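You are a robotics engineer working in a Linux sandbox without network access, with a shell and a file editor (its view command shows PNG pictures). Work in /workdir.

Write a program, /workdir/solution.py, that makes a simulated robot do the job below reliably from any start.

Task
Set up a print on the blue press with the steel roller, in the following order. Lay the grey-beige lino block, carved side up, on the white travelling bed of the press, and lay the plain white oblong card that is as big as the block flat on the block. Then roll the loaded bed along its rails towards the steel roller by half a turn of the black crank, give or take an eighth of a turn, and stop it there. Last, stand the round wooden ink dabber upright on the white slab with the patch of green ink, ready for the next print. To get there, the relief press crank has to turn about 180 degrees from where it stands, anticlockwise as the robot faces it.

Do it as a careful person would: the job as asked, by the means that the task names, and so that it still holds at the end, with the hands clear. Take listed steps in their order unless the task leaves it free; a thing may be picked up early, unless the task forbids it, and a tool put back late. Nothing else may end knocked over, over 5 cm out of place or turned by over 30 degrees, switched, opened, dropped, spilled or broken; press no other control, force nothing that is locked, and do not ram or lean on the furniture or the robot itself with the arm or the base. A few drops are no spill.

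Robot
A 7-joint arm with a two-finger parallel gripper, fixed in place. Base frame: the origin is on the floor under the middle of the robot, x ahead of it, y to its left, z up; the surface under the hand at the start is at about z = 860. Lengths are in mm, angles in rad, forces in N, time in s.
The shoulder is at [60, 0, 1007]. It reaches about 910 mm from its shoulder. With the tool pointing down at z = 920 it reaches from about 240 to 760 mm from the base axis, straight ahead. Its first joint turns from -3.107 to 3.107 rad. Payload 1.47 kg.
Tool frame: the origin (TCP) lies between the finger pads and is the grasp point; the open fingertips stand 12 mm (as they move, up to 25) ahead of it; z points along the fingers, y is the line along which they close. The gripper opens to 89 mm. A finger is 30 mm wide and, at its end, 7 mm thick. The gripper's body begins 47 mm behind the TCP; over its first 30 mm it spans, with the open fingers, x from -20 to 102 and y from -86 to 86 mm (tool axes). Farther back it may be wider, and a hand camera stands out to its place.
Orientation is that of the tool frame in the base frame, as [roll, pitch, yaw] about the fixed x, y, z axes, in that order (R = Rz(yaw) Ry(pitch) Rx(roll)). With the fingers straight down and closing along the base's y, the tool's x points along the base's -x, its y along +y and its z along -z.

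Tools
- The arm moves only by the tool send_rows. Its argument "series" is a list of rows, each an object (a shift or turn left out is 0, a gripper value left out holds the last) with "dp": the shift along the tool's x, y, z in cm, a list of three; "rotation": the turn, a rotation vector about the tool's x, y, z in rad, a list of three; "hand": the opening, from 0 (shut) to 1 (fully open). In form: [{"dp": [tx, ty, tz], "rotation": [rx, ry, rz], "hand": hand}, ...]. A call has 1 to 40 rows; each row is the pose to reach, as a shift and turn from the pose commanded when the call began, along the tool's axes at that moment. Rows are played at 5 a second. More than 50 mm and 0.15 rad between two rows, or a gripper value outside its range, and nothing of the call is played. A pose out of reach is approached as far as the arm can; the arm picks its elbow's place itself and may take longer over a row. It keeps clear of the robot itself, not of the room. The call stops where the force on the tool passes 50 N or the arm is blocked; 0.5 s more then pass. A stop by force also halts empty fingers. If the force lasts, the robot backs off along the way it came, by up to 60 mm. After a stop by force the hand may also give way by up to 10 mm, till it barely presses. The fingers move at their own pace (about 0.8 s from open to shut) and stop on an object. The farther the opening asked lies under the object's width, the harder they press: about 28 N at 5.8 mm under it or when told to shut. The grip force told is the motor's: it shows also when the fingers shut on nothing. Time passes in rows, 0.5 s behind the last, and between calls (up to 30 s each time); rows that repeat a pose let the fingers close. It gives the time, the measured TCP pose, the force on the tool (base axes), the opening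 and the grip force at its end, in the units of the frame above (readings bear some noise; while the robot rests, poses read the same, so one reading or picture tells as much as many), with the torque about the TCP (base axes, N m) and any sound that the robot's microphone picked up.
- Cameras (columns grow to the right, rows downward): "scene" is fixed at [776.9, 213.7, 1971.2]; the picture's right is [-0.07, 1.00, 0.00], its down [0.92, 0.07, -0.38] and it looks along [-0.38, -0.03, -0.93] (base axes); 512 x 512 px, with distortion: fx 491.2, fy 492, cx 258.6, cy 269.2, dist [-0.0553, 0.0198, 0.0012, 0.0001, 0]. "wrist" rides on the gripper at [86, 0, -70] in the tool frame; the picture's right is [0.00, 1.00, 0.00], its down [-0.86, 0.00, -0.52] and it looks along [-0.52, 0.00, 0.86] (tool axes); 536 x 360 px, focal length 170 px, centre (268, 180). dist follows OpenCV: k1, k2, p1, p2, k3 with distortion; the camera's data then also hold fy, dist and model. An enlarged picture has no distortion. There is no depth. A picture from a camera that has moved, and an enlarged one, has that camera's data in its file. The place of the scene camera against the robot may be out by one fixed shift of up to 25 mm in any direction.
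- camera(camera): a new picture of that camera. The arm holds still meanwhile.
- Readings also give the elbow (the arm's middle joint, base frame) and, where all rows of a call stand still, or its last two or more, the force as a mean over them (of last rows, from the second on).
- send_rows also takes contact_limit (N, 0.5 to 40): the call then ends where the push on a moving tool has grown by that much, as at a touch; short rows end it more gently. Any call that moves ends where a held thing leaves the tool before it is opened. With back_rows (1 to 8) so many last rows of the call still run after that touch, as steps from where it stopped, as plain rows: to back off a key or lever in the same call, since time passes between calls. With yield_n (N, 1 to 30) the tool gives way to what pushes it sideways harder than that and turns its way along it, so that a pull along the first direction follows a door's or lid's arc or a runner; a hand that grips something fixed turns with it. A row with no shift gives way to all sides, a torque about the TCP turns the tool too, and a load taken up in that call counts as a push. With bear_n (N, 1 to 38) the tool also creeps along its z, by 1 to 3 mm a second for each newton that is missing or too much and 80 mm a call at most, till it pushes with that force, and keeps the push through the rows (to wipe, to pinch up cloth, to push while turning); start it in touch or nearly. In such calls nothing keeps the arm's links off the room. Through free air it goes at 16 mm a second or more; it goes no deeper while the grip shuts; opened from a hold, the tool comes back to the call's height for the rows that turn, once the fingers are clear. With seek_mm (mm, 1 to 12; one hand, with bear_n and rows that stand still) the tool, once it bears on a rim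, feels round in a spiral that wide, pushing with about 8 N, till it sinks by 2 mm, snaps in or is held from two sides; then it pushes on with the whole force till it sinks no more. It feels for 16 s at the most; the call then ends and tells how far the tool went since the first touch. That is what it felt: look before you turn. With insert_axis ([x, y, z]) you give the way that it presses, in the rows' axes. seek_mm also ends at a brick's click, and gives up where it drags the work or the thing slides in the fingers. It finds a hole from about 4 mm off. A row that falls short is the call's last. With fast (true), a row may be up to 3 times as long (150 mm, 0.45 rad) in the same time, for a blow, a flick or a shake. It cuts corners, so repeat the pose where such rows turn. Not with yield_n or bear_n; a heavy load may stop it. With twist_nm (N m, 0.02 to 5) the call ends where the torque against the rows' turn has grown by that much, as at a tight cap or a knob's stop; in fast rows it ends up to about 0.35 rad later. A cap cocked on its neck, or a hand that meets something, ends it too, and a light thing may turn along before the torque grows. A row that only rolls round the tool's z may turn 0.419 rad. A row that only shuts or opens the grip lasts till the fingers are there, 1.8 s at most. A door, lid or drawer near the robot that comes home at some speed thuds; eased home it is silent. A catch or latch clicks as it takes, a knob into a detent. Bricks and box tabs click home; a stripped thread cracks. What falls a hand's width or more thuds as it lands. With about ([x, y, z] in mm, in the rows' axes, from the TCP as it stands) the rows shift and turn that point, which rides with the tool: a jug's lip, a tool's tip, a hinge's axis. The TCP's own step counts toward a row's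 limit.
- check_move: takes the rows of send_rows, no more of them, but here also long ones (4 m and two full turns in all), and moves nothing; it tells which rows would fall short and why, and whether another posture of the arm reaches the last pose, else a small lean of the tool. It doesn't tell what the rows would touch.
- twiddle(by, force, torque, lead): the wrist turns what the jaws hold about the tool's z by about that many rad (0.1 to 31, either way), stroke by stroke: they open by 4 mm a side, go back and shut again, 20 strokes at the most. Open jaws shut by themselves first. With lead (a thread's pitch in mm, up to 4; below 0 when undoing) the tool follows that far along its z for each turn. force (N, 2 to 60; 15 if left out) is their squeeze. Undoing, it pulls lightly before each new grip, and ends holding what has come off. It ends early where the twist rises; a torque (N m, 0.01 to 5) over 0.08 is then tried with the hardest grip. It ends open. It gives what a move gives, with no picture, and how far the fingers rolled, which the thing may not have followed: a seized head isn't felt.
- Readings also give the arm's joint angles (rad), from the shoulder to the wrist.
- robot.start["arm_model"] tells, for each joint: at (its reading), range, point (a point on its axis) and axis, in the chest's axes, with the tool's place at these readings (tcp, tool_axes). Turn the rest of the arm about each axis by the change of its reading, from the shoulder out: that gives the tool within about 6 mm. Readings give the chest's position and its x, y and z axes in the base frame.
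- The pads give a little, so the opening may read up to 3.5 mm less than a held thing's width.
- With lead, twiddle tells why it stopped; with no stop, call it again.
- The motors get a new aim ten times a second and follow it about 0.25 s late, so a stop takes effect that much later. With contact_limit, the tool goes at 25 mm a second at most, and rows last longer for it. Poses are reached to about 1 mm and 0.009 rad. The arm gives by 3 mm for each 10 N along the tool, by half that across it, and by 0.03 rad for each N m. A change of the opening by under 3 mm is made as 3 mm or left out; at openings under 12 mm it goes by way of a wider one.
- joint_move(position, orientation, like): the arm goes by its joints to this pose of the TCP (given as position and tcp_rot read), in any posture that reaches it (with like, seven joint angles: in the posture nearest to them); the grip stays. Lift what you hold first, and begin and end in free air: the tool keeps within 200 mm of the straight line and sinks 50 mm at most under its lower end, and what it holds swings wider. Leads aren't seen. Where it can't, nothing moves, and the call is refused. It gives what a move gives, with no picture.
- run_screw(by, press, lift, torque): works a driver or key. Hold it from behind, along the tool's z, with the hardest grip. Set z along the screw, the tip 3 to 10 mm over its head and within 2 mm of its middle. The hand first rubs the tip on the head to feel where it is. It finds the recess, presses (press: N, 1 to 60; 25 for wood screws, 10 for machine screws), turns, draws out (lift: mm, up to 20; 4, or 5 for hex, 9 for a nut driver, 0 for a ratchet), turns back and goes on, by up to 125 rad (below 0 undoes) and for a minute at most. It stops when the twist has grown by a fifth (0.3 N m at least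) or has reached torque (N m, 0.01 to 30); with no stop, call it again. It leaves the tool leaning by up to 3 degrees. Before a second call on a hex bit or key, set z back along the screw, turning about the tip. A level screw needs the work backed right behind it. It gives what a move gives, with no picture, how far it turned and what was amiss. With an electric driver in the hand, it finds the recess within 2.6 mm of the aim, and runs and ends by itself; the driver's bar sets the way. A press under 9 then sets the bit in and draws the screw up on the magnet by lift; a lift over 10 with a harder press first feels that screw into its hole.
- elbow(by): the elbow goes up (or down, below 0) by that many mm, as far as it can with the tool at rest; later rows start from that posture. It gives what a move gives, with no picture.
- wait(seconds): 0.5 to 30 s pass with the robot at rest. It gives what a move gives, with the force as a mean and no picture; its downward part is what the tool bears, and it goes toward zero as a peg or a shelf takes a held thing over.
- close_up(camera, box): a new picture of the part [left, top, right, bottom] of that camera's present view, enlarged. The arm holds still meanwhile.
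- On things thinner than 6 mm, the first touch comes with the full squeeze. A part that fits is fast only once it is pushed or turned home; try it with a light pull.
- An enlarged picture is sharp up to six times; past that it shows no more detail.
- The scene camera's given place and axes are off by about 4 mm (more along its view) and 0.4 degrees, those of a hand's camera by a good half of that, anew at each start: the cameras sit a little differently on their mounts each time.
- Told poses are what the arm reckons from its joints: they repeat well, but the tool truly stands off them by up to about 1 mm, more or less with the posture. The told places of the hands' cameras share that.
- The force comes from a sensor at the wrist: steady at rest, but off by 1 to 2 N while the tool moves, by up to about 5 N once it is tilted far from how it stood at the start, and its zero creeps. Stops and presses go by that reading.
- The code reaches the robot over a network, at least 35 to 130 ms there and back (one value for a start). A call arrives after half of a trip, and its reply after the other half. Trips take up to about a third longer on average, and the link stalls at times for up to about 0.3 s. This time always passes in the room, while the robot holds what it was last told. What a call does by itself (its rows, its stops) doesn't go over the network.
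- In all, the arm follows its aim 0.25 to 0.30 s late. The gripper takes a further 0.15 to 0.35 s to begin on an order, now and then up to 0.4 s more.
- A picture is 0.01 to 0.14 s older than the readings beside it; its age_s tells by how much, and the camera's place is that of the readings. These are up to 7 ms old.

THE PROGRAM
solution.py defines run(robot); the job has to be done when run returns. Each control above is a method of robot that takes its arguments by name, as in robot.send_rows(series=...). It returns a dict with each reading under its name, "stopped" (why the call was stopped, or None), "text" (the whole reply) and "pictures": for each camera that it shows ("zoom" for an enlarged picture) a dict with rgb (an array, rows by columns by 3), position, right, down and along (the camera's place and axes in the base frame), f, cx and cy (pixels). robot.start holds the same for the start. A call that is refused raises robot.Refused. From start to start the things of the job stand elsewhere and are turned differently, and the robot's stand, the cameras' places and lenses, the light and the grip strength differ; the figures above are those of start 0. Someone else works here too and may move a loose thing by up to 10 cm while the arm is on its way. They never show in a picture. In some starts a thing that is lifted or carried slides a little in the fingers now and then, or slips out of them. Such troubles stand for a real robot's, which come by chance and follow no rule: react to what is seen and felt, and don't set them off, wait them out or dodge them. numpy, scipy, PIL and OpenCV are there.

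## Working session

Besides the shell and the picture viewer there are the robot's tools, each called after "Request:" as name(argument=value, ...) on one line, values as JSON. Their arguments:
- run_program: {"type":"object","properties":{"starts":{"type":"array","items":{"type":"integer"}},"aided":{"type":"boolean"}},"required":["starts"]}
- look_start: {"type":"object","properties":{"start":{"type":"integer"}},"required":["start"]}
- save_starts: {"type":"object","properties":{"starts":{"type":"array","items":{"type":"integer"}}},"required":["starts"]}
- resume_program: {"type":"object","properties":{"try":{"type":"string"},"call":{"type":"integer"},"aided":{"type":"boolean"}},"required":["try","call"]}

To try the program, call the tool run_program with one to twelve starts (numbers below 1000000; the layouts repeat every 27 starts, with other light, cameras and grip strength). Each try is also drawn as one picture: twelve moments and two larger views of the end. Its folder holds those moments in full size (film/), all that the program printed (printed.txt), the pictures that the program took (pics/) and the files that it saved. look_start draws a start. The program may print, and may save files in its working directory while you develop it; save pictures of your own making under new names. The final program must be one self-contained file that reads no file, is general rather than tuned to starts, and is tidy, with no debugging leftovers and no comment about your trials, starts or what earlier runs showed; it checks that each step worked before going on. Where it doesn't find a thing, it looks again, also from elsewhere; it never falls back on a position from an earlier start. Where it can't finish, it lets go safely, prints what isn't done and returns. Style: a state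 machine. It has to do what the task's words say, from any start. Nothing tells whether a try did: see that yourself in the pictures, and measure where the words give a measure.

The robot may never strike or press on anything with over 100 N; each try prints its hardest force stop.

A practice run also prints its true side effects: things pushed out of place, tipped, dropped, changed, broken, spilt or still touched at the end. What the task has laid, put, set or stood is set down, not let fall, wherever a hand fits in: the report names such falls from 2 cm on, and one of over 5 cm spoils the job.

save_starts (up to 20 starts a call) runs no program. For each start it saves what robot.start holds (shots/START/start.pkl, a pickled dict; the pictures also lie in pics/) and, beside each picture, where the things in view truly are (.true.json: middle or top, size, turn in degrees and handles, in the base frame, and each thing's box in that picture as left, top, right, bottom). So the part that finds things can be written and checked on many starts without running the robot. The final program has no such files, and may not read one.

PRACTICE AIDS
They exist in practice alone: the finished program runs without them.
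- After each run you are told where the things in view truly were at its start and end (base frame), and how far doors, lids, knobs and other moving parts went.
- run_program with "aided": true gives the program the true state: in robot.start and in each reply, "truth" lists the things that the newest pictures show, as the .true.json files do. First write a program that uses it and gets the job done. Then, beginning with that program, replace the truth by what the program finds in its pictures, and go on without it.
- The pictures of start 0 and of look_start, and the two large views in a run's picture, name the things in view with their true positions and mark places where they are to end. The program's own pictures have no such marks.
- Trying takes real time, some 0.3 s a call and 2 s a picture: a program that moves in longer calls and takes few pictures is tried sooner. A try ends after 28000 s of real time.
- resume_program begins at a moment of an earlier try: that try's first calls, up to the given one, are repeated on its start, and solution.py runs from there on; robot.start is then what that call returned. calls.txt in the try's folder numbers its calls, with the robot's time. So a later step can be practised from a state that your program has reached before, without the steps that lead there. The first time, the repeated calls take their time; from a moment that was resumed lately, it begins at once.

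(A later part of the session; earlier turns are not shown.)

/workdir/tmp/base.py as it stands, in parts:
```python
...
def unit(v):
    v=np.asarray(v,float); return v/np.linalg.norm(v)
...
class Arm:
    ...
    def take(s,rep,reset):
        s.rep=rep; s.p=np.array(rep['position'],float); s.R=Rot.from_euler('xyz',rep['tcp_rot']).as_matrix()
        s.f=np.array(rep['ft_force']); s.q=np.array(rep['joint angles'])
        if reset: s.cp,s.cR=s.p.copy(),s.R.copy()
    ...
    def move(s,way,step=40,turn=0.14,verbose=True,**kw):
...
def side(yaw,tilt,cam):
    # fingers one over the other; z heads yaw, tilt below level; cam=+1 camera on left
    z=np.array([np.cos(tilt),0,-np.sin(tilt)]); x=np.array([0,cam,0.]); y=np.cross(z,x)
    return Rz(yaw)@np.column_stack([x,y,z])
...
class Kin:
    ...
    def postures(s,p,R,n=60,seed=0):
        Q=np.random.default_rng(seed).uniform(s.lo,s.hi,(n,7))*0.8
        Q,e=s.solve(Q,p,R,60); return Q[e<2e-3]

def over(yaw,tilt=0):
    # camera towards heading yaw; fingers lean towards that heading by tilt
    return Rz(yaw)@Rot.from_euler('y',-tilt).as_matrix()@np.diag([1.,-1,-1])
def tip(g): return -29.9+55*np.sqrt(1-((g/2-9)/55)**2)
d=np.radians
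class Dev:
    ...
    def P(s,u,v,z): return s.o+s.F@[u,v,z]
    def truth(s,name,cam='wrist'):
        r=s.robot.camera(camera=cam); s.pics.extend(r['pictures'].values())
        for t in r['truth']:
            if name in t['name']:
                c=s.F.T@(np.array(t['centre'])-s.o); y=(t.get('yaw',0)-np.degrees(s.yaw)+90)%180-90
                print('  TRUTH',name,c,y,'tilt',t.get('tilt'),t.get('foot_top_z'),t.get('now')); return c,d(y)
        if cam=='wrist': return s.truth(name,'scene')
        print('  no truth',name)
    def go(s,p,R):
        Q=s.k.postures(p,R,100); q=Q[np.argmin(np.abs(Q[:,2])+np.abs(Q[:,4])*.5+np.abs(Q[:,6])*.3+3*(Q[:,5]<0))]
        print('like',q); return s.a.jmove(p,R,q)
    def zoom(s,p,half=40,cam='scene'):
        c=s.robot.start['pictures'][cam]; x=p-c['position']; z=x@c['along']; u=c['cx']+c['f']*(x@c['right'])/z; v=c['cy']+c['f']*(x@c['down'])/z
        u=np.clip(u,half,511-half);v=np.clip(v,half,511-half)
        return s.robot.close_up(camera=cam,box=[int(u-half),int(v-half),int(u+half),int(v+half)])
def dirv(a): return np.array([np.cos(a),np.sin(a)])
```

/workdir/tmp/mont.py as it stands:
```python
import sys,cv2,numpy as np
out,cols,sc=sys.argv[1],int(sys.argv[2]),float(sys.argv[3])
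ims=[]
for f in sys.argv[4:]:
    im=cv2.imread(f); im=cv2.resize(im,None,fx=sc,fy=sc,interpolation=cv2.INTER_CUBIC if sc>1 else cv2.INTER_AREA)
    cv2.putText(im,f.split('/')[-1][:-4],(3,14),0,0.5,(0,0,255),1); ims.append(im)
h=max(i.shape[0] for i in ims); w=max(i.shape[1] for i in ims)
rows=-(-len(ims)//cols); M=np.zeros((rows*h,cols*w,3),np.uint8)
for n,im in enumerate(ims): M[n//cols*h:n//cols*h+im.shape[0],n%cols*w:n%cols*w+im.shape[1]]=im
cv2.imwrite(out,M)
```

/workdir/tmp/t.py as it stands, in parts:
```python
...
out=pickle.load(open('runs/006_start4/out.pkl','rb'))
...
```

Request:
run_program(starts=[19], aided=true)

```text
start 19: the program ran to its end; ended at 52 s after 37 calls; force stops 6, the hardest at 64 N; side effects: none; picture: runs/009_start19/film.png
truly, at the start (base frame, mm): lino block middle [677.0, 60.0, 863.0], turned -21.0 degrees; relief press bed top top [719.0, 370.0, 946.0], turned -45.0 degrees; printing card middle [537.0, 141.0, 860.0], turned -44.0 degrees; relief press crank middle [829.0, 248.0, 984.0], turned to 0.0 degrees (shut 0.0, open 667.0); ink dabber middle [495.0, 342.0, 907.0], turned -99.0 degrees; ink slab middle [838.0, -49.0, 864.0], turned -46.0 degrees
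truly, at the end (base frame, mm): lino block middle [696.0, 146.0, 863.0], turned -38.0 degrees; relief press bed top top [719.0, 370.0, 946.0], turned -45.0 degrees; printing card middle [498.0, 93.0, 860.0], turned -65.0 degrees; relief press crank middle [829.0, 248.0, 984.0], turned to 0.0 degrees (shut 0.0, open 667.0); ink dabber middle [495.0, 342.0, 907.0], turned -99.0 degrees; ink slab middle [838.0, -49.0, 864.0], turned -46.0 degrees; lino drawer middle [658.0, 238.0, 711.0], slid to 0.0 (shut 0.0, open 416.0); relief press bed middle [719.0, 370.0, 940.0], slid to 0.0 (shut 0.0, open 326.0); card drawer middle [658.0, 238.0, 530.0], slid to 0.0 (shut 0.0, open 416.0)
truly, parts that move: relief press crank turns from 0 (shut) to 667 (open) degrees: 0 at the start, 0 to 0 on the way, 0 at the end; relief press bed slides from 0 (shut) to 326 (open) mm: 0 at the start, 0 to 0 on the way, 0 at the end; lino drawer slides from 0 (shut) to 416 (open) mm: 0 at the start, 0 to 0 on the way, 0 at the end; card drawer slides from 0 (shut) to 416 (open) mm: 0 at the start, 0 to 0 on the way, 0 at the end
like [ 0.04  0.15 -0.02  1.83  0.26  0.95 -0.89]
jmove [625.8  52.4 999.9] [-0.31  0.63 -0.1 ] [-0.05  0.15  0.08  1.84  0.24  0.95 -0.88] None
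  TRUTH card [-130.11 -289.91  860.  ] 1.0 tilt 0 [860.0, 861.0] None
touch 859.9601232994813
force [-1.9 -0.8  4.6] [0.3 1.  3.8] [-0.01, -0.06, 0.05] 859.8601232994813
  TRUTH card [-130.11 -311.13  860.  ] 0.0 tilt 0 [860.0, 861.0] None
expected dv -20
touch 861.1669398914447
force [-0.9 -0.5  2.3] [-0.9 -0.4  3.1] [0.04, 0.03, 0.02] 859.6669398914447
  TRUTH card [-113.84 -313.25  860.  ] -1.0 tilt 0 [860.0, 861.0] None
expected du +15
touch 859.8910723774101
force [-1.9 -0.8  3.7] [ 0.6 -0.5  2.6] [0.03, 0.01, -0.02] 859.79107237741
  TRUTH card [-123.74 -351.43  860.  ] -20.0 tilt 0 [860.0, 861.0] None
expected -20 deg
  TRUTH block [  26.16 -248.19  863.  ] 24.0 tilt 0 [860.0, 866.0] None
touch 895.5601232994813
force [-1.8 -1.5  0.5] [-4.7  1.2  0.1] [-0.07, -0.36, 0.35] 889.0601232994813
  TRUTH block [ -20.51 -197.28  863.  ] 24.0 tilt 0 [860.0, 866.0] None
expected dv -20
touch 887.3413601349979
force [-2.8 -0.7  0.7] [-0.8 -1.  -0.6] [0.09, -0.01, -0.01] 882.5413601349978
  TRUTH block [ -20.51 -197.28  863.  ] 24.0 tilt 0 [860.0, 866.0] None
arc -45
touch 859.8413601349979
force [-0.5  0.2  0.6] [-0.2 -0.2 -0.2] [0.02, -0.02, 0.0] 861.6413601349979
  TRUTH block [ -21.21 -173.95  863.  ] 7.0 tilt 0 [860.0, 866.0] None
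arc -45
```

```bash
cd /workdir; cat >> tmp/base.py <<'E'
Z=np.array([0,0,1.])
class Ops(Dev):
    def W(D,p,R): return (D.P(*p),D.F@R)
    def push(D,name,p0,y0,path,g,N):
        a=D.a;P=D.P;F=D.F
        off=np.array([0,0,tip(g)])
        W=lambda c,z,y:(P(*c,z)-F@over(y)@off,F@over(y))
        D.go(*W(p0,960,y0))
        a.move([W(p0,900,y0)+(g/89,),W(p0,868,y0)],verbose=False)
        r=a.move([W(p0,854,y0)],step=2,contact_limit=3,verbose=False); z=a.p[2]-tip(g); print('touch',z)
        if N:
            r=a.move([(a.cp,a.cR)]*3,bear_n=N,verbose=False); f0=a.f
            a.take(r,True); z=a.p[2]-tip(g)
            r=a.move([W(c,z,y) for c,y in path],step=8,turn=0.08,bear_n=N,verbose=False)
        else:
            z+=2; f0=a.f
            r=a.move([W(p0,z,y0)]+[W(c,z,y) for c,y in path],step=8,turn=0.08,verbose=False)
        print('force',f0,a.f,r['moment'],a.p[2]-tip(g))
        a.take(r,True)
        a.move([W(path[-1][0],z+100,path[-1][1])],verbose=False)
        return D.truth(name)
    def hinge(D,c,psi,z,th,cam,al,g,dep=23,shift=(0,0)):
        h=np.array([*dirv(psi),0]); e=lambda x:np.cos(x)*h-np.sin(x)*Z; n=np.sin(th)*h+np.cos(th)*Z
        E=np.array([*c,z])+45*h
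        p=E-90*e(al)+(dep-tip(g))*e(th)+g/2*n+shift[0]*h+shift[1]*Z
        return (D.P(*p),D.F@side(psi,th,cam),g/89)
    def pick(D,c,psi,t,th,cam):
        a=D.a; g=(t+6+23*np.sin(th)+5)/np.cos(th); print('gap',g)
        H=lambda al,g=g,**k:D.hinge(c,psi,860,th,cam,al,g,**k)
        D.go(*H(0,shift=(-35,110))[:2])
        a.move([H(0,shift=(-35,100)),H(0,shift=(-35,-5))],step=30)
        a.move([H(0,shift=(0,-5)),H(0)],step=10); D.zoom(a.p)
        al=th-(g-t)/2/90
        a.move([H(x) for x in np.linspace(0,al,8)],step=10); D.zoom(a.p)
        p,R,_=H(th,t)
        a.move([(p,R,None)]*2); a.move([(p,R,0)]); D.zoom(a.p)
        a.move([(p+[0,0,30],R,0)]); D.zoom(a.p); D.robot.camera(camera='wrist')
    def lay(D,c,psi,z,zfloor,t,th,cam):
        a=D.a; g=50
        H=lambda al,g=g,**k:D.hinge(c,psi,z,th,cam,al,g,**k)
        p,R,_=H(th,t)
        a.move([(np.array([*a.cp[:2],p[2]+40]),a.cR),(p+[0,0,40],R),(p+[0,0,3],R)],step=25); D.zoom(a.p)
        a.move([(p+[0,0,3],R,g/89)]); D.zoom(a.p)
        a0=th-(g-t)/2/90; a1=np.arcsin((zfloor+1.5+7*np.cos(th)+23*np.sin(th)-z)/90)
        a.move([H(x) for x in np.linspace(a0,a1,7)],step=10); D.zoom(a.p)
        a.move([H(a1,shift=(-28,0))],step=5); D.zoom(a.p)
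        a.move([H(a1,shift=(-32,80))],step=30)
E
cat tmp/base.py > solution.py; cat >> solution.py <<'E'
def run(robot):
    D=Ops(robot); a=D.a; P=D.P; F=D.F
    D.go(P(40,-310,1050),F@over(d(-90)))
    c,y=D.truth('block')
    p=c[:2]+[0,60]
    c,y=D.push('block',p+[0,10],d(-90),[(np.array([p[0],-358+60]),d(-90))],75,0)
    th=d(50)
    D.pick(c[:2],d(90)+y,6,th,1); D.truth('block','scene')
    D.lay([-165,0],d(90),946,946,6,th,1); cb,yb=D.truth('block')
    D.go(P(-130,-290,1050),F@over(d(90)))
    c,y=D.truth('card')
    p=c[:2]+[0,60]
    c,y=D.push('card',p+[0,10],d(90),[(np.array([p[0],-358+60]),d(90))],75,3)
    D.pick(c[:2],d(90)+y,1,th,1); D.truth('card','scene')
    D.lay(cb[:2],d(90)+yb,952,946,1,th,1); D.truth('block'); D.truth('card')
    D.go(P(-165,-60,1080),F@over(d(90),d(31)))
    D.truth('card'); robot.close_up(camera='wrist',box=[178,100,358,220])
E
```

```text
(no output)
```

Request:
run_program(starts=[23], aided=true)

```text
start 23: the program ran to its end; ended at 78 s after 68 calls; force stops 0; side effects: lino block tipped; lino block was dropped, not set down; lino block was let fall 9 cm into its place; picture: runs/010_start23/film.png
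truly, at the start (base frame, mm): lino block middle [480.0, 128.0, 863.0], turned -45.0 degrees; relief press bed top top [542.0, 476.0, 946.0], turned -45.0 degrees; printing card middle [361.0, 247.0, 860.0], turned -44.0 degrees; relief press crank middle [652.0, 355.0, 984.0], turned to 0.0 degrees (shut 0.0, open 667.0); ink dabber middle [249.0, 321.0, 907.0], turned 70.0 degrees; ink slab middle [639.0, -71.0, 864.0], turned 75.0 degrees
truly, at the end (base frame, mm): lino block middle [495.0, 367.0, 903.0], turned -45.0 degrees; relief press bed top top [542.0, 476.0, 946.0], turned -45.0 degrees; printing card middle [312.0, 197.0, 860.0], turned -45.0 degrees; relief press crank middle [652.0, 355.0, 984.0], turned to 0.0 degrees (shut 0.0, open 667.0); ink slab middle [639.0, -71.0, 864.0], turned 75.0 degrees; relief press bed middle [542.0, 476.0, 940.0], slid to 0.0 (shut 0.0, open 326.0); ink pot middle [690.0, 506.0, 1447.0], turned -56.0 degrees; tenth drying rack leaf middle [257.0, 794.0, 1065.0], turned to -0.0 degrees (shut 0.0, open 40.0); poster painting middle [240.0, 778.0, 984.0], its own corners [[76.0, 783.0, 984.0], [278.0, 618.0, 983.0], [404.0, 773.0, 984.0], [203.0, 938.0, 983.0]], 100% lying open; ink pot middle [740.0, 456.0, 1447.0], turned -29.0 degrees; ninth drying rack leaf middle [257.0, 794.0, 980.0], turned to -0.0 degrees (shut 0.0, open 40.0)
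truly, parts that move: relief press crank turns from 0 (shut) to 667 (open) degrees: 0 at the start, 0 to 0 on the way, 0 at the end; relief press bed slides from 0 (shut) to 326 (open) mm: 0 at the start, 0 to 0 on the way, 0 at the end; lino drawer slides from 0 (shut) to 416 (open) mm: 0 at the start, 0 to 0 on the way, 0 at the end; card drawer slides from 0 (shut) to 416 (open) mm: 0 at the start, 0 to 0 on the way, 0 at the end; ninth drying rack leaf turns from 0 (shut) to 40 (open) degrees: -0 at the start, -0 to -0 on the way, -0 at the end; tenth drying rack leaf turns from 0 (shut) to 40 (open) degrees: -0 at the start, -0 to -0 on the way, -0 at the end; eighth drying rack leaf turns from 0 (shut) to 40 (open) degrees: -0 at the start, -0 to -0 on the way, -0 at the end
.0 tilt 0 [860.0, 861.0] None
gap 46.07901855199177
like [ 0.91 -1.73 -0.46  3.16 -0.56  1.03 -1.42]
jmove [267.4 153.1 985.2] [-0.39  0.31  0.18] [ 0.9  -1.72 -0.44  3.16 -0.53  1.02 -1.43] None
move t 57.6 p [269.  153.5 964.6] err [ 1.21  0.71 94.58] rerr [ 0.1  -0.02  0.39] f [-0.6  0.2 -0.7] gap 45.9 0.0 q [ 1.25 -2.02 -0.76  3.16 -1.06  1.37 -1.13] None []
move t 58.4 p [271.1 154.5 961.5] err [-21.43 -23.03  86.48] rerr [-0.02  0.43  0.28] f [-0.1 -0.2 -0.4] gap 45.9 0.0 q [ 1.27 -2.02 -0.79  3.16 -1.1   1.38 -1.12] None []
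move t 59.4 p [272.7 155.6 958.3] err [-31.76 -33.86  30.82] rerr [-0.19  0.51  0.28] f [-0.3  0.1 -0.3] gap 45.9 0.0 q [ 1.28 -2.02 -0.82  3.16 -1.13  1.39 -1.11] None []
move t 60.8 p [301.7 188.  929.8] err [-0.83  0.47 -0.57] rerr [-0.06  0.22 -0.3 ] f [-0.6  0.1 -0.6] gap 45.9 0.2 q [ 1.32 -1.65 -1.05  3.12 -1.42  1.06 -0.96] None []
move t 62.9 p [301.7 188.2 929.8] err [-0.83  0.67 -0.57] rerr [ 0.02  0.14 -0.18] f [-0.2  0.3 -0.6] gap 0.0 19.0 q [ 1.32 -1.65 -1.05  3.12 -1.43  1.06 -0.96] None []
move t 63.9 p [302.3 187.7 960.4] err [-0.23  0.17  0.03] rerr [-0.06  0.06 -0.3 ] f [-0.6  0.3 -0.5] gap 0.0 18.6 q [ 1.39 -1.65 -0.89  3.06 -1.28  1.11 -0.96] None []
  TRUTH card [-128.69 -360.62  860.  ] 0.0 tilt 0 [860.0, 861.0] None
move t 68.2 p [ 485.4  358.1 1025.3] err [-0.13  0.57 -0.07] rerr [ 0.02  0.14 -0.18] f [-0.6  0.3 -0.4] gap 0.0 19.0 q [ 2.25 -0.9  -1.31  2.2  -1.36  0.81 -0.8 ] None []
move t 70.0 p [ 485.3  357.9 1025.5] err [-0.23  0.37  0.13] rerr [ 0.02  0.14 -0.18] f [-0.3  0.2 -0.3] gap 50.5 0.1 q [ 2.25 -0.9  -1.31  2.2  -1.36  0.81 -0.8 ] None []
move t 72.1 p [476.9 350.9 985.5] err [-1.18  0.82  0.03] rerr [ 0.02  0.14 -0.18] f [-0.5  0.2 -0.5] gap 50.5 0.0 q [ 2.23 -0.91 -1.38  2.28 -1.47  0.74 -0.72] None []
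move t 74.1 p [458.3 330.4 985. ] err [ 0.02  0.12 -0.47] rerr [ 0.06  0.1  -0.18] f [-0.3  0.1 -0.3] gap 50.5 0.0 q [ 2.11 -0.93 -1.3   2.37 -1.46  0.74 -0.72] None []
move t 75.5 p [ 455.   327.8 1066. ] err [-0.45  0.35  0.53] rerr [ 0.02  0.14 -0.18] f [-0.2  0.2 -0.6] gap 50.5 0.1 q [ 2.07 -0.94 -1.1   2.27 -1.24  0.9  -0.85] None []
  TRUTH block [-119.5  -111.02  903.  ] 0.0 tilt 112 [860.0, 946.0] None
  TRUTH card [-128.69 -360.62  860.  ] 0.0 tilt 0 [860.0, 861.0] None
like [ 0.82  0.09 -0.04  1.83  0.01  0.69 -0.01]
jmove [ 498.5  436.1 1079.9] [-0.4   0.85 -0.1 ] [ 0.8   0.09 -0.02  1.82  0.01  0.69 -0.01] None
  TRUTH card [-128.69 -360.62  860.  ] 0.0 tilt 0 [860.0, 861.0] None
```

```bash
cd /workdir; R=$(ls -d runs/* | tail -1); cat $R/printed.txt | sed 's/ rerr \[[^]]*\]//; s/stopped in row.*/TOUCH/' | cut -c1-170 | head -40; cd $R/pics; python3 ../../../tmp/mont.py ../../../tmp/a.png 6 0.5 *zoom.png
```

```text
like [ 0.25 -0.19  0.02  2.01  0.    1.33  2.62]
jmove [ 467.   113.6 1050. ] [-0.08  0.09  0.  ] [ 0.23 -0.19  0.04  2.01  0.    1.33  2.62] None
  TRUTH block [  38.89 -290.62  863.  ] 0.0 tilt 0 [860.0, 866.0] None
like [ 0.37  0.1  -0.01  1.89  0.    1.15  2.72]
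jmove [530.3 177.8 976.5] [ 0.8   0.3  -0.64] [ 0.27  0.11  0.1   1.89 -0.01  1.15  2.73] None
touch 860.1601232994813
force [-0.5 -0.3  1. ] [0.  0.5 0.3] [-0.03, -0.03, 0.0] 861.4601232994813
  TRUTH block [  39.6  -359.21  863.  ] 0.0 tilt 0 [860.0, 866.0] None
gap 53.85763768629383
like [-0.01 -0.85 -0.15  2.86  0.63  0.77 -2.87]
jmove [390.7  37.7 986.6] [ 0.27  0.27 -0.02] [ 0.03 -0.85 -0.18  2.86  0.6   0.76 -2.84] None
move t 22.1 p [390.3  37.5 871.9] err [-0.13  0.07  0.28] f [-0.5  0.  -0.5] gap 54.0 0.0 q [ 0.54 -0.68 -0.7   3.04  0.57  0.23 -3.02] None []
move t 23.8 p [415.2  61.6 876.2] err [ 0.02 -0.58 -0.42] f [-0.4  0.1 -0.5] gap 54.0 0.1 q [ 0.79 -0.62 -0.83  2.98  0.47  0.11 -2.87] None []
move t 26.2 p [426.4  73.4 927.7] err [-0.14 -0.14 -0.24] f [-0.8  0.1 -1. ] gap 54.0 0.2 q [ 0.6  -0.66 -0.58  2.91  0.4   0.29 -2.68] None []
move t 27.4 p [423.5  70.4 932. ] err [-0.23 -0.33 -0.23] f [-0.3 -0.2 -0.7] gap 54.0 0.0 q [ 0.57 -0.69 -0.57  2.92  0.38  0.32 -2.67] None []
move t 29.0 p [423.9  70.5 932.9] err [ 0.17 -0.23  0.67] f [0.4 0.8 1.2] gap 6.8 27.8 q [ 0.58 -0.69 -0.57  2.92  0.38  0.31 -2.68] None []
move t 29.9 p [423.4  69.8 962.2] err [-0.33 -0.93 -0.03] f [-0.9  0.3 -0.6] gap 5.7 26.8 q [ 0.49 -0.74 -0.48  2.87  0.33  0.44 -2.59] None []
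  TRUTH block [  39.6  -333.75  918.  ] 0.0 tilt 49 [882.0, 954.0] None
move t 34.6 p [ 518.8  422.6 1057.5] err [-14.26 -46.81  36.27] f [-0.4 -0.1 -0.4] gap 0.0 17.1 q [ 0.58  0.06  0.16  2.02  0.05  0.37 -1.66] TOUCH
move t 36.3 p [ 533.4  469.6 1021.1] err [ 0.34  0.19 -0.13] f [-0.4  0.1 -0.4] gap 50.0 0.1 q [ 0.63  0.24  0.15  1.9  -0.07  0.31 -1.53] None []
move t 38.5 p [525.4 461.5 984.9] err [-0.01 -0.25 -0.57] f [-0.6 -0.1 -0.4] gap 50.0 0.0 q [ 0.63  0.25  0.15  2.   -0.09  0.2  -1.51] None []
move t 40.5 p [506.2 441.8 985.5] err [ 0.59 -0.15  0.03] f [-0.2  0.2 -0.7] gap 50.0 0.0 q [ 0.61  0.17  0.17  2.11 -0.07  0.17 -1.53] None []
move t 41.8 p [ 502.5  438.7 1065.1] err [-0.28 -0.42 -0.37] f [-0.3  0.1 -0.7] gap 50.0 0.0 q [ 0.58  0.05  0.2   2.   -0.    0.39 -1.57] None []
  TRUTH block [-119.5  -111.02  903.  ] 0.0 tilt 112 [860.0, 946.0] None
like [ 0.64 -0.3   0.04  2.11  0.01  1.33 -0.11]
jmove [ 360.9  247.9 1050.4] [-0.12  0.04  0.4 ] [ 0.62 -0.3   0.06  2.11  0.02  1.33 -0.11] None
  TRUTH card [-129.4  -290.62  860.  ] 1.0 tilt 0 [860.0, 861.0] None
like [ 0.67 -0.04  0.03  2.06  0.    1.12 -0.08]
jmove [410.5 296.8 977.5] [0.   0.3  0.36] [ 0.62 -0.04  0.08  2.05 -0.    1.13 -0.08] None
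touch 860.3601232994813
force [-1.3 -0.5  4.1] [-0.5  0.1  3.8] [-0.13, -0.14, 0.0] 860.2601232994813
  TRUTH card [-128.69 -360.62  860.  ] 0.0 tilt 0 [860.0, 861.0] None
gap 46.07901855199177
like [ 0.91 -1.73 -0.46  3.16 -0.56  1.03 -1.42]
jmove [267.4 153.1 985.2] [-0.39  0.31  0.18] [ 0.9  -1.72 -0.44  3.16 -0.53  1.02 -1.43] None
move t 57.6 p [269.  153.5 964.6] err [ 1.21  0.71 94.58] f [-0.6  0.2 -0.7] gap 45.9 0.0 q [ 1.25 -2.02 -0.76  3.16 -1.06  1.37 -1.13] None []
move t 58.4 p [271.1 154.5 961.5] err [-21.43 -23.03  86.48] f [-0.1 -0.2 -0.4] gap 45.9 0.0 q [ 1.27 -2.02 -0.79  3.16 -1.1   1.38 -1.12] None []
move t 59.4 p [272.7 155.6 958.3] err [-31.76 -33.86  30.82] f [-0.3  0.1 -0.3] gap 45.9 0.0 q [ 1.28 -2.02 -0.82  3.16 -1.13  1.39 -1.11] None []
move t 60.8 p [301.7 188.  929.8] err [-0.83  0.47 -0.57] f [-0.6  0.1 -0.6] gap 45.9 0.2 q [ 1.32 -1.65 -1.05  3.12 -1.42  1.06 -0.96] None []
move t 62.9 p [301.7 188.2 929.8] err [-0.83  0.67 -0.57] f [-0.2  0.3 -0.6] gap 0.0 19.0 q [ 1.32 -1.65 -1.05  3.12 -1.43  1.06 -0.96] None []
```

View /workdir/tmp/a.png

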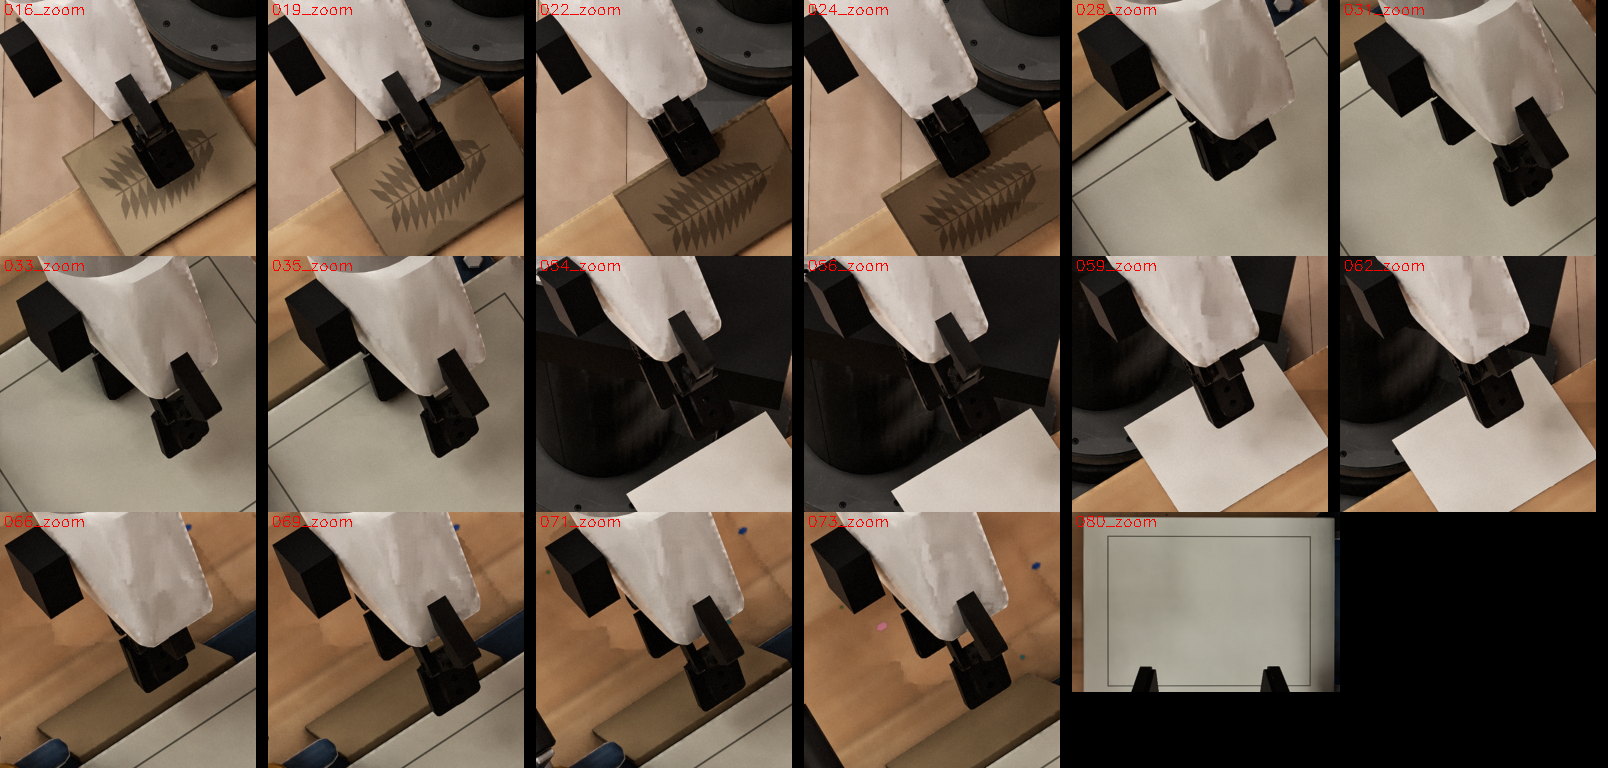

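```bash
cd /workdir; R=runs/010_start23; grep "t 34.6" $R/printed.txt; sed -n 15,26p $R/calls.txt; cd $R/pics; ls | grep wrist.png; python3 ../../../tmp/mont.py ../../../tmp/a.png 3 1 022_zoom.png 024_zoom.png 025_wrist.png
```

```text
move t 34.6 p [ 518.8  422.6 1057.5] err [-14.26 -46.81  36.27] rerr [-0.26 -0.14  0.1 ] f [-0.4 -0.1 -0.4] gap 0.0 17.1 q [ 0.58  0.06  0.16  2.02  0.05  0.37 -1.66] stopped in row 20: the held thing left the tool; the commanded pose is now the measured one []
15 26.3 s close_up
16 27.4 s send_rows
17 29.0 s send_rows
18 29.1 s close_up
19 29.9 s send_rows
20 30.0 s close_up
21 30.2 s camera
22 30.3 s camera
23 34.6 s send_rows
24 34.7 s close_up
25 36.3 s send_rows
26 36.4 s close_up
000_wrist.png
003_wrist.png
011_wrist.png
025_wrist.png
038_wrist.png
040_wrist.png
049_wrist.png
063_wrist.png
076_wrist.png
077_wrist.png
079_wrist.png
```

View /workdir/tmp/a.png

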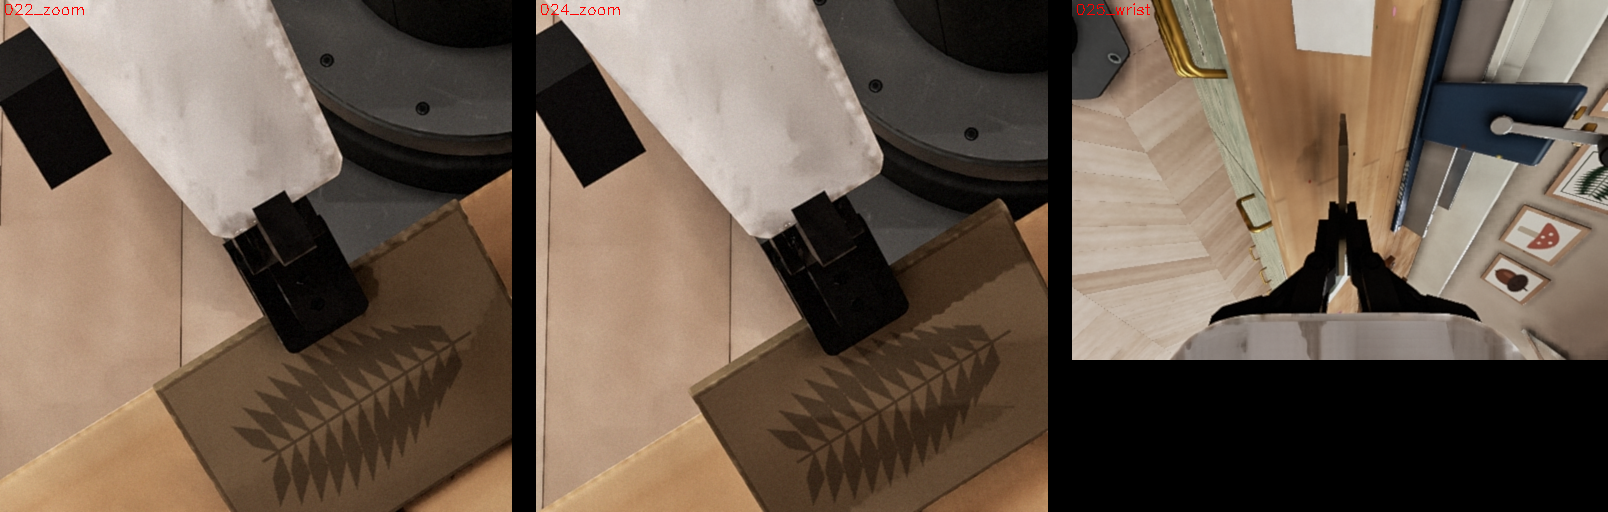

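```bash
cd /workdir; cat tmp/base.py > solution.py; cat >> solution.py <<'E'
def run(robot):
    D=Ops(robot); a=D.a; P=D.P; F=D.F
    c=robot.start['pictures']['scene']; out=[]
    C=c['position']; p=C+unit(P(-100,-330,1230)-C)*np.linalg.norm(P(-100,-330,1230)-C)
    look=unit(p-C); z=unit(np.cross(np.cross(look,F@[.5,1,0]),look))
    for name,R,h in (('y',np.column_stack([np.cross(look,z),look,z]),0),('x',np.column_stack([look,np.cross(z,look),z]),0),('x',np.column_stack([look,np.cross(z,look),z]),.5),('x',np.column_stack([look,np.cross(z,look),z]),1)):
        if h==0: D.go(p+100*z,R)
        a.move([(a.cp,a.cR,h)]*3,verbose=False)
        r=D.zoom(p,100); out.append((r['pictures']['zoom'],a.p,a.R,a.q))
        r=D.zoom(p+80*z,40); out.append((r['pictures']['zoom'],a.p,a.R,a.q))
    pickle.dump(out,open('out.pkl','wb'))
    D.go(P(40,-310,1150),F@over(d(-90)))
    D.go(P(40,-310,1050),F@over(d(-90)))
    c,y=D.truth('block')
    p=c[:2]+[0,60]
    c,y=D.push('block',p+[0,10],d(-90),[(np.array([p[0],-358+60]),d(-90))],75,0)
    th=d(50); t=6; cam=1; psi=d(90)+y; c=c[:2]
    def tr():
        r=D.truth('block','scene')
    g=(t+6+23*np.sin(th)+5)/np.cos(th); print('gap',g)
    H=lambda al,g=g,**k:D.hinge(c,psi,860,th,cam,al,g,**k)
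    D.go(*H(0,shift=(-35,110))[:2])
    a.move([H(0,shift=(-35,100)),H(0,shift=(-35,-5))],step=30,verbose=False)
    a.move([H(0,shift=(0,-5)),H(0)],step=10,verbose=False); tr(); robot.close_up(camera='wrist',box=[178,130,358,250])
    al=th-(g-t)/2/90
    for x in np.linspace(0,al,4)[1:]:
        a.move([H(x)],step=10,verbose=False); print(np.degrees(x),'expect',c[1]+45-45*np.cos(x)+3*np.sin(x),860+45*np.sin(x)+3*np.cos(x)); tr(); robot.close_up(camera='wrist',box=[178,130,358,250])
    p,R,_=H(th,t)
    a.move([(p,R,None)]*2,verbose=False); tr()
    for gg in (35,20,0):
        a.move([(p,R,gg/89)]); tr(); robot.close_up(camera='wrist',box=[178,130,358,250])
    x=th;print('expect',c[1]+45-45*np.cos(x)+3*np.sin(x),860+45*np.sin(x)+3*np.cos(x))
E
```

```text
(no output)
```

Request:
run_program(starts=[23], aided=true)

```text
start 23: the program ran to its end; ended at 54 s after 49 calls; force stops 0; side effects: lino block tipped; lino block is still touched; picture: runs/011_start23/film.png
truly, at the start (base frame, mm): lino block middle [480.0, 128.0, 863.0], turned -45.0 degrees; relief press bed top top [542.0, 476.0, 946.0], turned -45.0 degrees; printing card middle [361.0, 247.0, 860.0], turned -44.0 degrees; relief press crank middle [652.0, 355.0, 984.0], turned to 0.0 degrees (shut 0.0, open 667.0); ink dabber middle [249.0, 321.0, 907.0], turned 70.0 degrees; ink slab middle [639.0, -71.0, 864.0], turned 75.0 degrees
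truly, at the end (base frame, mm): lino block middle [452.0, 99.0, 893.0], turned -45.0 degrees; relief press bed top top [542.0, 476.0, 946.0], turned -45.0 degrees; printing card middle [361.0, 247.0, 860.0], turned -44.0 degrees; relief press crank middle [652.0, 355.0, 984.0], turned to 0.0 degrees (shut 0.0, open 667.0); ink dabber middle [249.0, 321.0, 907.0], turned 70.0 degrees; ink slab middle [639.0, -71.0, 864.0], turned 75.0 degrees; lino drawer middle [481.0, 344.0, 711.0], slid to 0.0 (shut 0.0, open 416.0); relief press bed middle [542.0, 476.0, 940.0], slid to 0.0 (shut 0.0, open 326.0); cosmos blossom middle [778.0, -184.0, 862.0], turned 45.0 degrees
truly, parts that move: relief press crank turns from 0 (shut) to 667 (open) degrees: 0 at the start, 0 to 0 on the way, 0 at the end; relief press bed slides from 0 (shut) to 326 (open) mm: 0 at the start, 0 to 0 on the way, 0 at the end; lino drawer slides from 0 (shut) to 416 (open) mm: 0 at the start, 0 to 0 on the way, 0 at the end; card drawer slides from 0 (shut) to 416 (open) mm: 0 at the start, 0 to 0 on the way, 0 at the end
like [ 0.25 -0.78  0.28  2.64 -0.08  0.11  1.96]
jmove [ 440.1  230.9 1191. ] [-0.03  0.55  0.36] [ 0.22 -0.78  0.31  2.64 -0.03  0.1   1.92] None
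like [ 0.47 -0.74  0.02  2.59 -0.74  0.18 -2.26]
jmove [ 440.3  230.  1190.5] [ 0.17 -0.35 -0.14] [ 0.5  -0.74 -0.    2.58 -0.78  0.19 -2.23] None
like [ 0.28 -0.15 -0.01  1.68 -0.    1.61  2.63]
jmove [ 466.6  113.9 1150.1] [-0.48  0.39  0.1 ] [ 0.22 -0.15  0.05  1.68  0.01  1.61  2.62] None
like [ 0.25 -0.19  0.02  2.01  0.    1.33  2.62]
jmove [ 467.3  114.1 1050. ] [0.22 0.59 0.  ] [ 0.21 -0.19  0.06  2.    0.01  1.33  2.62] None
  TRUTH block [  38.89 -290.62  863.  ] 0.0 tilt 0 [860.0, 866.0] None
like [ 0.37  0.1  -0.01  1.89  0.    1.15  2.72]
jmove [529.6 177.4 976.8] [ 0.1  -0.1  -0.34] [ 0.25  0.1   0.12  1.89 -0.02  1.15  2.73] None
touch 860.3601232994813
force [-0.8  0.1  1.1] [0.  0.3 0.3] [-0.03, -0.03, 0.0] 862.4601232994813
  TRUTH block [  39.6  -359.21  863.  ] 0.0 tilt 0 [860.0, 866.0] None
gap 53.85763768629383
like [-0.01 -0.85 -0.15  2.86  0.63  0.77 -2.87]
jmove [390.8  37.2 986.7] [ 0.37 -0.23  0.08] [ 0.02 -0.85 -0.18  2.86  0.6   0.76 -2.85] None
  TRUTH block [  39.6  -359.21  863.  ] 0.0 tilt 0 [860.0, 866.0] None
11.588813598350239 expect -357.69023686433644 871.9787434150742
  TRUTH block [  40.31 -355.67  871.  ] 0.0 tilt 10 [860.0, 882.0] None
23.177627196700477 expect -354.39750519985495 880.469101225788
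  TRUTH block [  39.6  -350.72  878.  ] 0.0 tilt 20 [860.0, 896.0] None
34.76644079505072 expect -349.4662978825445 888.1249128719777
  TRUTH block [  39.6  -343.65  885.  ] 0.0 tilt 31 [860.0, 911.0] None
  TRUTH block [  39.6  -343.65  885.  ] 0.0 tilt 30 [860.0, 910.0] None
move t 50.6 p [423.3  70.8 931.9] err [-0.43  0.07 -0.33] rerr [ 0.1   0.22 -0.18] f [-0.6  0.  -0.5] gap 35.1 0.1 q [ 0.57 -0.69 -0.57  2.92  0.37  0.32 -2.66] None []
  TRUTH block [  39.6  -336.58  887.  ] 0.0 tilt 33 [860.0, 914.0] None
move t 52.3 p [423.3  70.8 931.9] err [-0.43  0.07 -0.33] rerr [ 0.1   0.22 -0.18] f [-0.6 -0.2 -0.3] gap 20.0 0.0 q [ 0.57 -0.69 -0.57  2.92  0.37  0.32 -2.66] None []
  TRUTH block [  39.6  -332.34  890.  ] 0.0 tilt 37 [860.0, 919.0] None
move t 53.9 p [423.6  70.8 933.6] err [-0.13  0.07  1.37] rerr [ 0.38 -0.3  -0.13] f [-0.4  0.8  2.2] gap 6.5 27.7 q [ 0.57 -0.69 -0.57  2.92  0.38  0.32 -2.67] None []
  TRUTH block [  39.6  -330.93  893.  ] 0.0 tilt 43 [860.0, 926.0] None
expect -340.8375539493035 896.4003627694136
```

```bash
cd /workdir; R=$(ls -d runs/* | tail -1); cat $R/printed.txt | sed 's/ rerr \[[^]]*\]//; s/stopped in row.*/TOUCH/' | cut -c1-170 | tail -24; cat tmp/base.py > tmp/t.py; cat >> tmp/t.py <<E
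out=pickle.load(open('$R/out.pkl','rb'))
ims=[]
for i,(ax,z0,z1,w,s) in {0:(0,-330,50,130,.5),2:(1,-330,50,130,.5),6:(1,-330,50,130,.5),3:(1,-90,40,65,.25),1:(0,-90,40,65,.25),5:(1,-90,40,65,.25)}.items():
    c,p,R,q=out[i]
    A,Zz=np.meshgrid(np.arange(-w,w,s),np.arange(z0,z1,s)); X=p+A[...,None]*R[:,ax]+Zz[...,None]*R[:,2]-c['position']
    dd=X@c['along']; im=cv2.remap(c['rgb'],(c['cx']+c['f']*(X@c['right'])/dd).astype('f'),(c['cy']+c['f']*(X@c['down'])/dd).astype('f'),cv2.INTER_LINEAR)
    im=np.ascontiguousarray((255*(im/255)**.7).astype(np.uint8)); st=20 if s>.3 else 10
    for z in range(z0+10,z1,st):
        y=int((z-z0)/s); cv2.line(im,(0,y),(520,y),(0,200,0) if z==0 else (120,160,255),1); cv2.putText(im,str(z),(0,y),0,.35,(255,0,0))
    for x in range(-120,121,st):
        X=int((x+w)/s); cv2.line(im,(X,0),(X,760),(0,200,0) if x==0 else (120,160,255),1); cv2.putText(im,str(x),(X,10),0,.35,(255,0,0))
    ims.append(im)
cv2.imwrite('tmp/a.png',np.vstack([np.hstack(ims[:3]),np.hstack(ims[3:])])[...,::-1])
E
python3 tmp/t.py
```

```text
  TRUTH block [  38.89 -290.62  863.  ] 0.0 tilt 0 [860.0, 866.0] None
like [ 0.37  0.1  -0.01  1.89  0.    1.15  2.72]
jmove [529.6 177.4 976.8] [ 0.1  -0.1  -0.34] [ 0.25  0.1   0.12  1.89 -0.02  1.15  2.73] None
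touch 860.3601232994813
force [-0.8  0.1  1.1] [0.  0.3 0.3] [-0.03, -0.03, 0.0] 862.4601232994813
  TRUTH block [  39.6  -359.21  863.  ] 0.0 tilt 0 [860.0, 866.0] None
gap 53.85763768629383
like [-0.01 -0.85 -0.15  2.86  0.63  0.77 -2.87]
jmove [390.8  37.2 986.7] [ 0.37 -0.23  0.08] [ 0.02 -0.85 -0.18  2.86  0.6   0.76 -2.85] None
  TRUTH block [  39.6  -359.21  863.  ] 0.0 tilt 0 [860.0, 866.0] None
11.588813598350239 expect -357.69023686433644 871.9787434150742
  TRUTH block [  40.31 -355.67  871.  ] 0.0 tilt 10 [860.0, 882.0] None
23.177627196700477 expect -354.39750519985495 880.469101225788
  TRUTH block [  39.6  -350.72  878.  ] 0.0 tilt 20 [860.0, 896.0] None
34.76644079505072 expect -349.4662978825445 888.1249128719777
  TRUTH block [  39.6  -343.65  885.  ] 0.0 tilt 31 [860.0, 911.0] None
  TRUTH block [  39.6  -343.65  885.  ] 0.0 tilt 30 [860.0, 910.0] None
move t 50.6 p [423.3  70.8 931.9] err [-0.43  0.07 -0.33] f [-0.6  0.  -0.5] gap 35.1 0.1 q [ 0.57 -0.69 -0.57  2.92  0.37  0.32 -2.66] None []
  TRUTH block [  39.6  -336.58  887.  ] 0.0 tilt 33 [860.0, 914.0] None
move t 52.3 p [423.3  70.8 931.9] err [-0.43  0.07 -0.33] f [-0.6 -0.2 -0.3] gap 20.0 0.0 q [ 0.57 -0.69 -0.57  2.92  0.37  0.32 -2.66] None []
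  TRUTH block [  39.6  -332.34  890.  ] 0.0 tilt 37 [860.0, 919.0] None
move t 53.9 p [423.6  70.8 933.6] err [-0.13  0.07  1.37] f [-0.4  0.8  2.2] gap 6.5 27.7 q [ 0.57 -0.69 -0.57  2.92  0.38  0.32 -2.67] None []
  TRUTH block [  39.6  -330.93  893.  ] 0.0 tilt 43 [860.0, 926.0] None
expect -340.8375539493035 896.4003627694136
```

View /workdir/tmp/a.png

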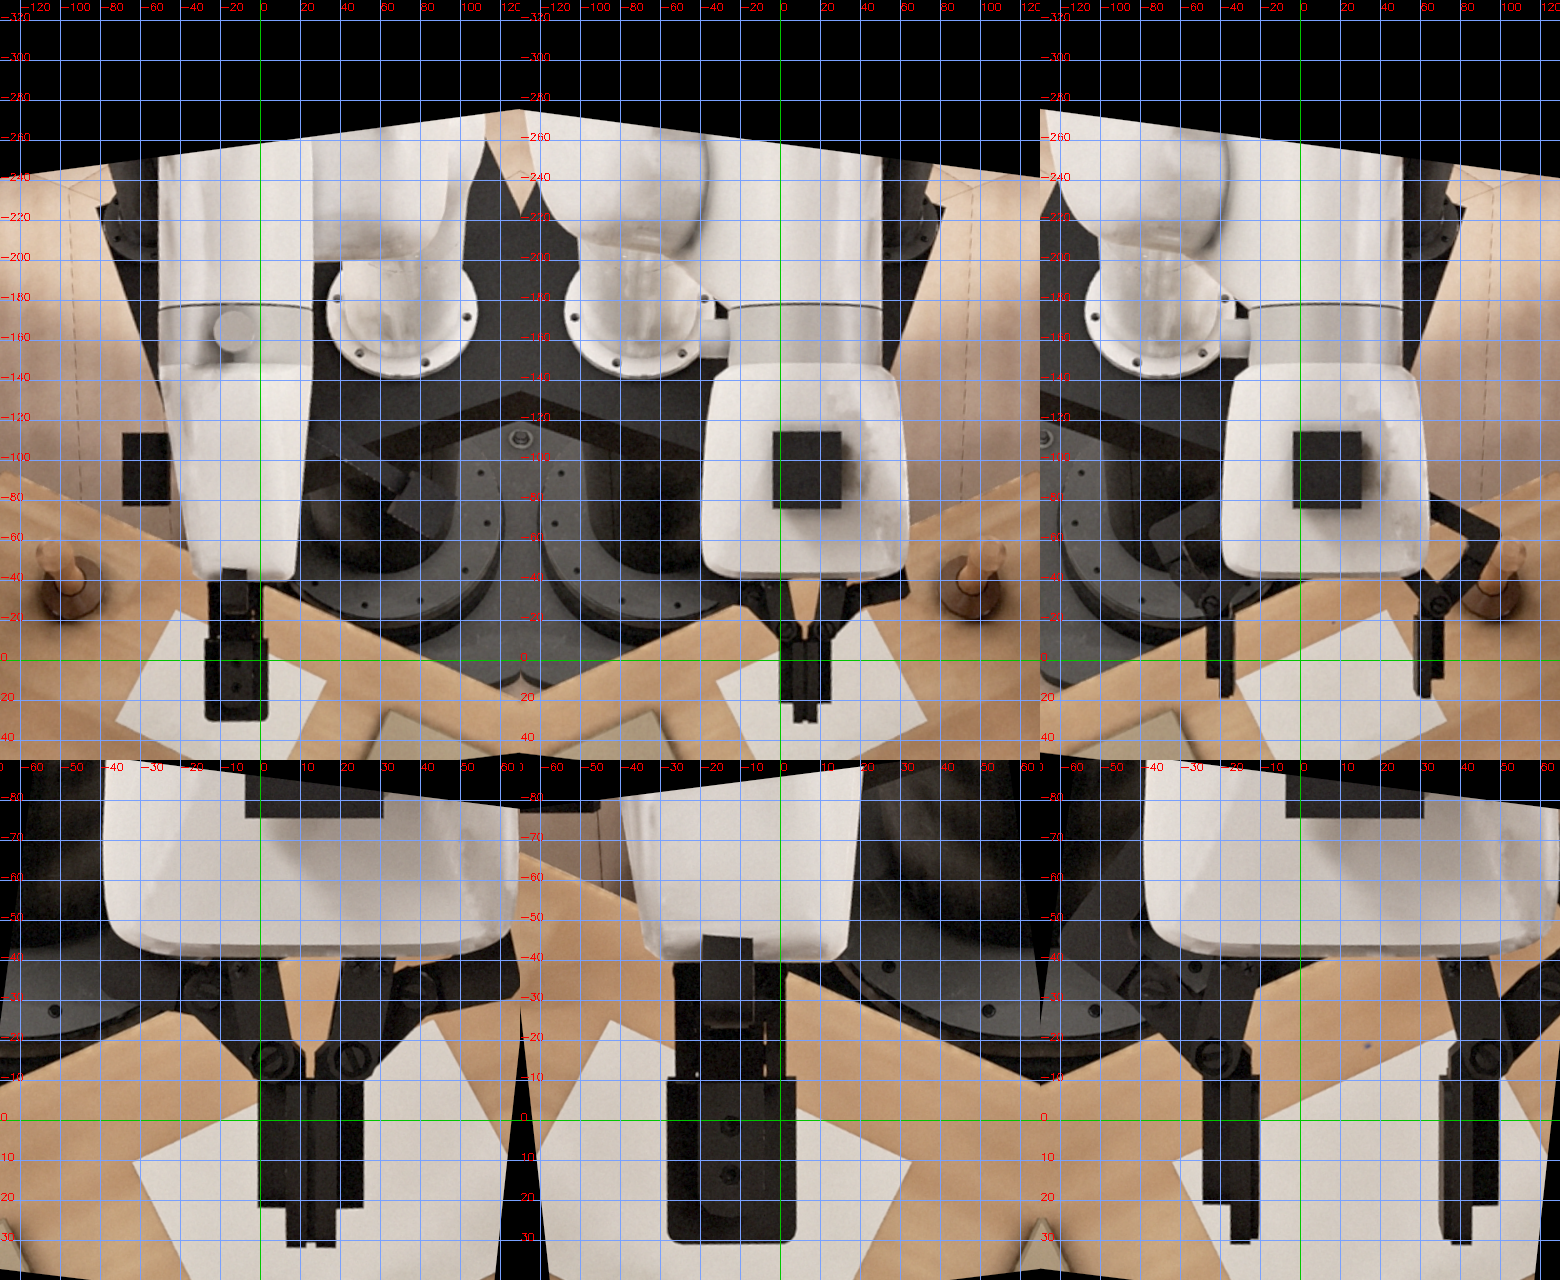

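```bash
cd /workdir; cat tmp/base.py > solution.py; cat >> solution.py <<'E'
def run(robot):
    D=Ops(robot); a=D.a; P=D.P; F=D.F
    def inhand(name):
        for cam in ('wrist','scene'):
            for t in robot.camera(camera=cam)['truth']:
                if name in t['name']:
                    x=a.R.T@(np.array(t['centre'])-a.p); print('   IN HAND',x,'depth',45-(x[2]-24.5),'tilt',t['tilt'],'yaw',t['yaw']-np.degrees(D.yaw),'gap',a.rep['finger_gap'],a.rep['finger_force']); return x
    def pick(name,c,psi,t,th,cam,dep):
        g=(t+5+dep*np.sin(th)+4)/np.cos(th); print('PICK',name,np.degrees(th),dep,'gap',g)
        H=lambda al,g=g,**k:D.hinge(c,psi,860,th,cam,al,g,dep=dep,**k)
        p,R,_=H(0,shift=(-40,110)); 
        Q=D.k.postures(p,R,100); 
        D.go(p,R)
        a.move([H(0,shift=(-40,100)),H(0,shift=(-40,-4))],step=30,verbose=False)
        a.move([H(0,shift=(0,-4)),H(0)],step=10,verbose=False)
        p,R,_=H(th,t)
        g2=t+14
        a.move([H(x*(th-(g2-t)/2/90),g+(g2-g)*max(0,x-.15)/.85) for x in np.linspace(0,1,10)]+[(p,R,None)]*2,step=10,verbose=False)
        a.move([(p,R,0)]); a.move([(p+[0,0,30],R,0)],verbose=False); return inhand(name)
    def lay(name,c,psi,z,zfloor,t,th,cam,dep,via=True):
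        g=40
        H=lambda al,g=g,**k:D.hinge(c,psi,z,th,cam,al,g,dep=dep,**k)
        p,R,_=H(th,t)
        a.move([(np.array([*a.cp[:2],p[2]+30]),R),(p+[0,0,30],R),(p+[0,0,8],R)],step=25,verbose=False); inhand(name)
        a.move([(p+[0,0,-6],R)],step=2,contact_limit=1.5); print('touch at',a.p-p); inhand(name)
        a.move([(p+[0,0,1],R,g/89)],verbose=False)
        a0=th-(g-t)/2/90; a1=np.arcsin((zfloor+1.5+7*np.cos(th)+dep*np.sin(th)-z)/90)
        a.move([H(x) for x in np.linspace(a0,a1,7)],step=10,verbose=False); D.truth(name)
        a.move([H(a1,shift=(-30,0))],step=5,verbose=False)
        a.move([H(a1,shift=(-34,80))],step=30,verbose=False); print('wanted',c); return D.truth(name)
    D.go(P(-50,-330,1100),F@over(d(-90)))
    c,y=D.truth('card')
    for th in (30,40,50):
        p=c[:2]+[0,60]
        c,y=D.push('card',p+[0,10],d(90),[(np.array([p[0],-362+60]),d(90))],75,3)
        x=pick('card',c[:2],d(90)+y,1,d(th),1,34)
        c,y=lay('card',np.array([-130,-300]),d(90),860,860,1,d(45),1,45-(x[2]-24.5))
E
```

```text
(no output)
```

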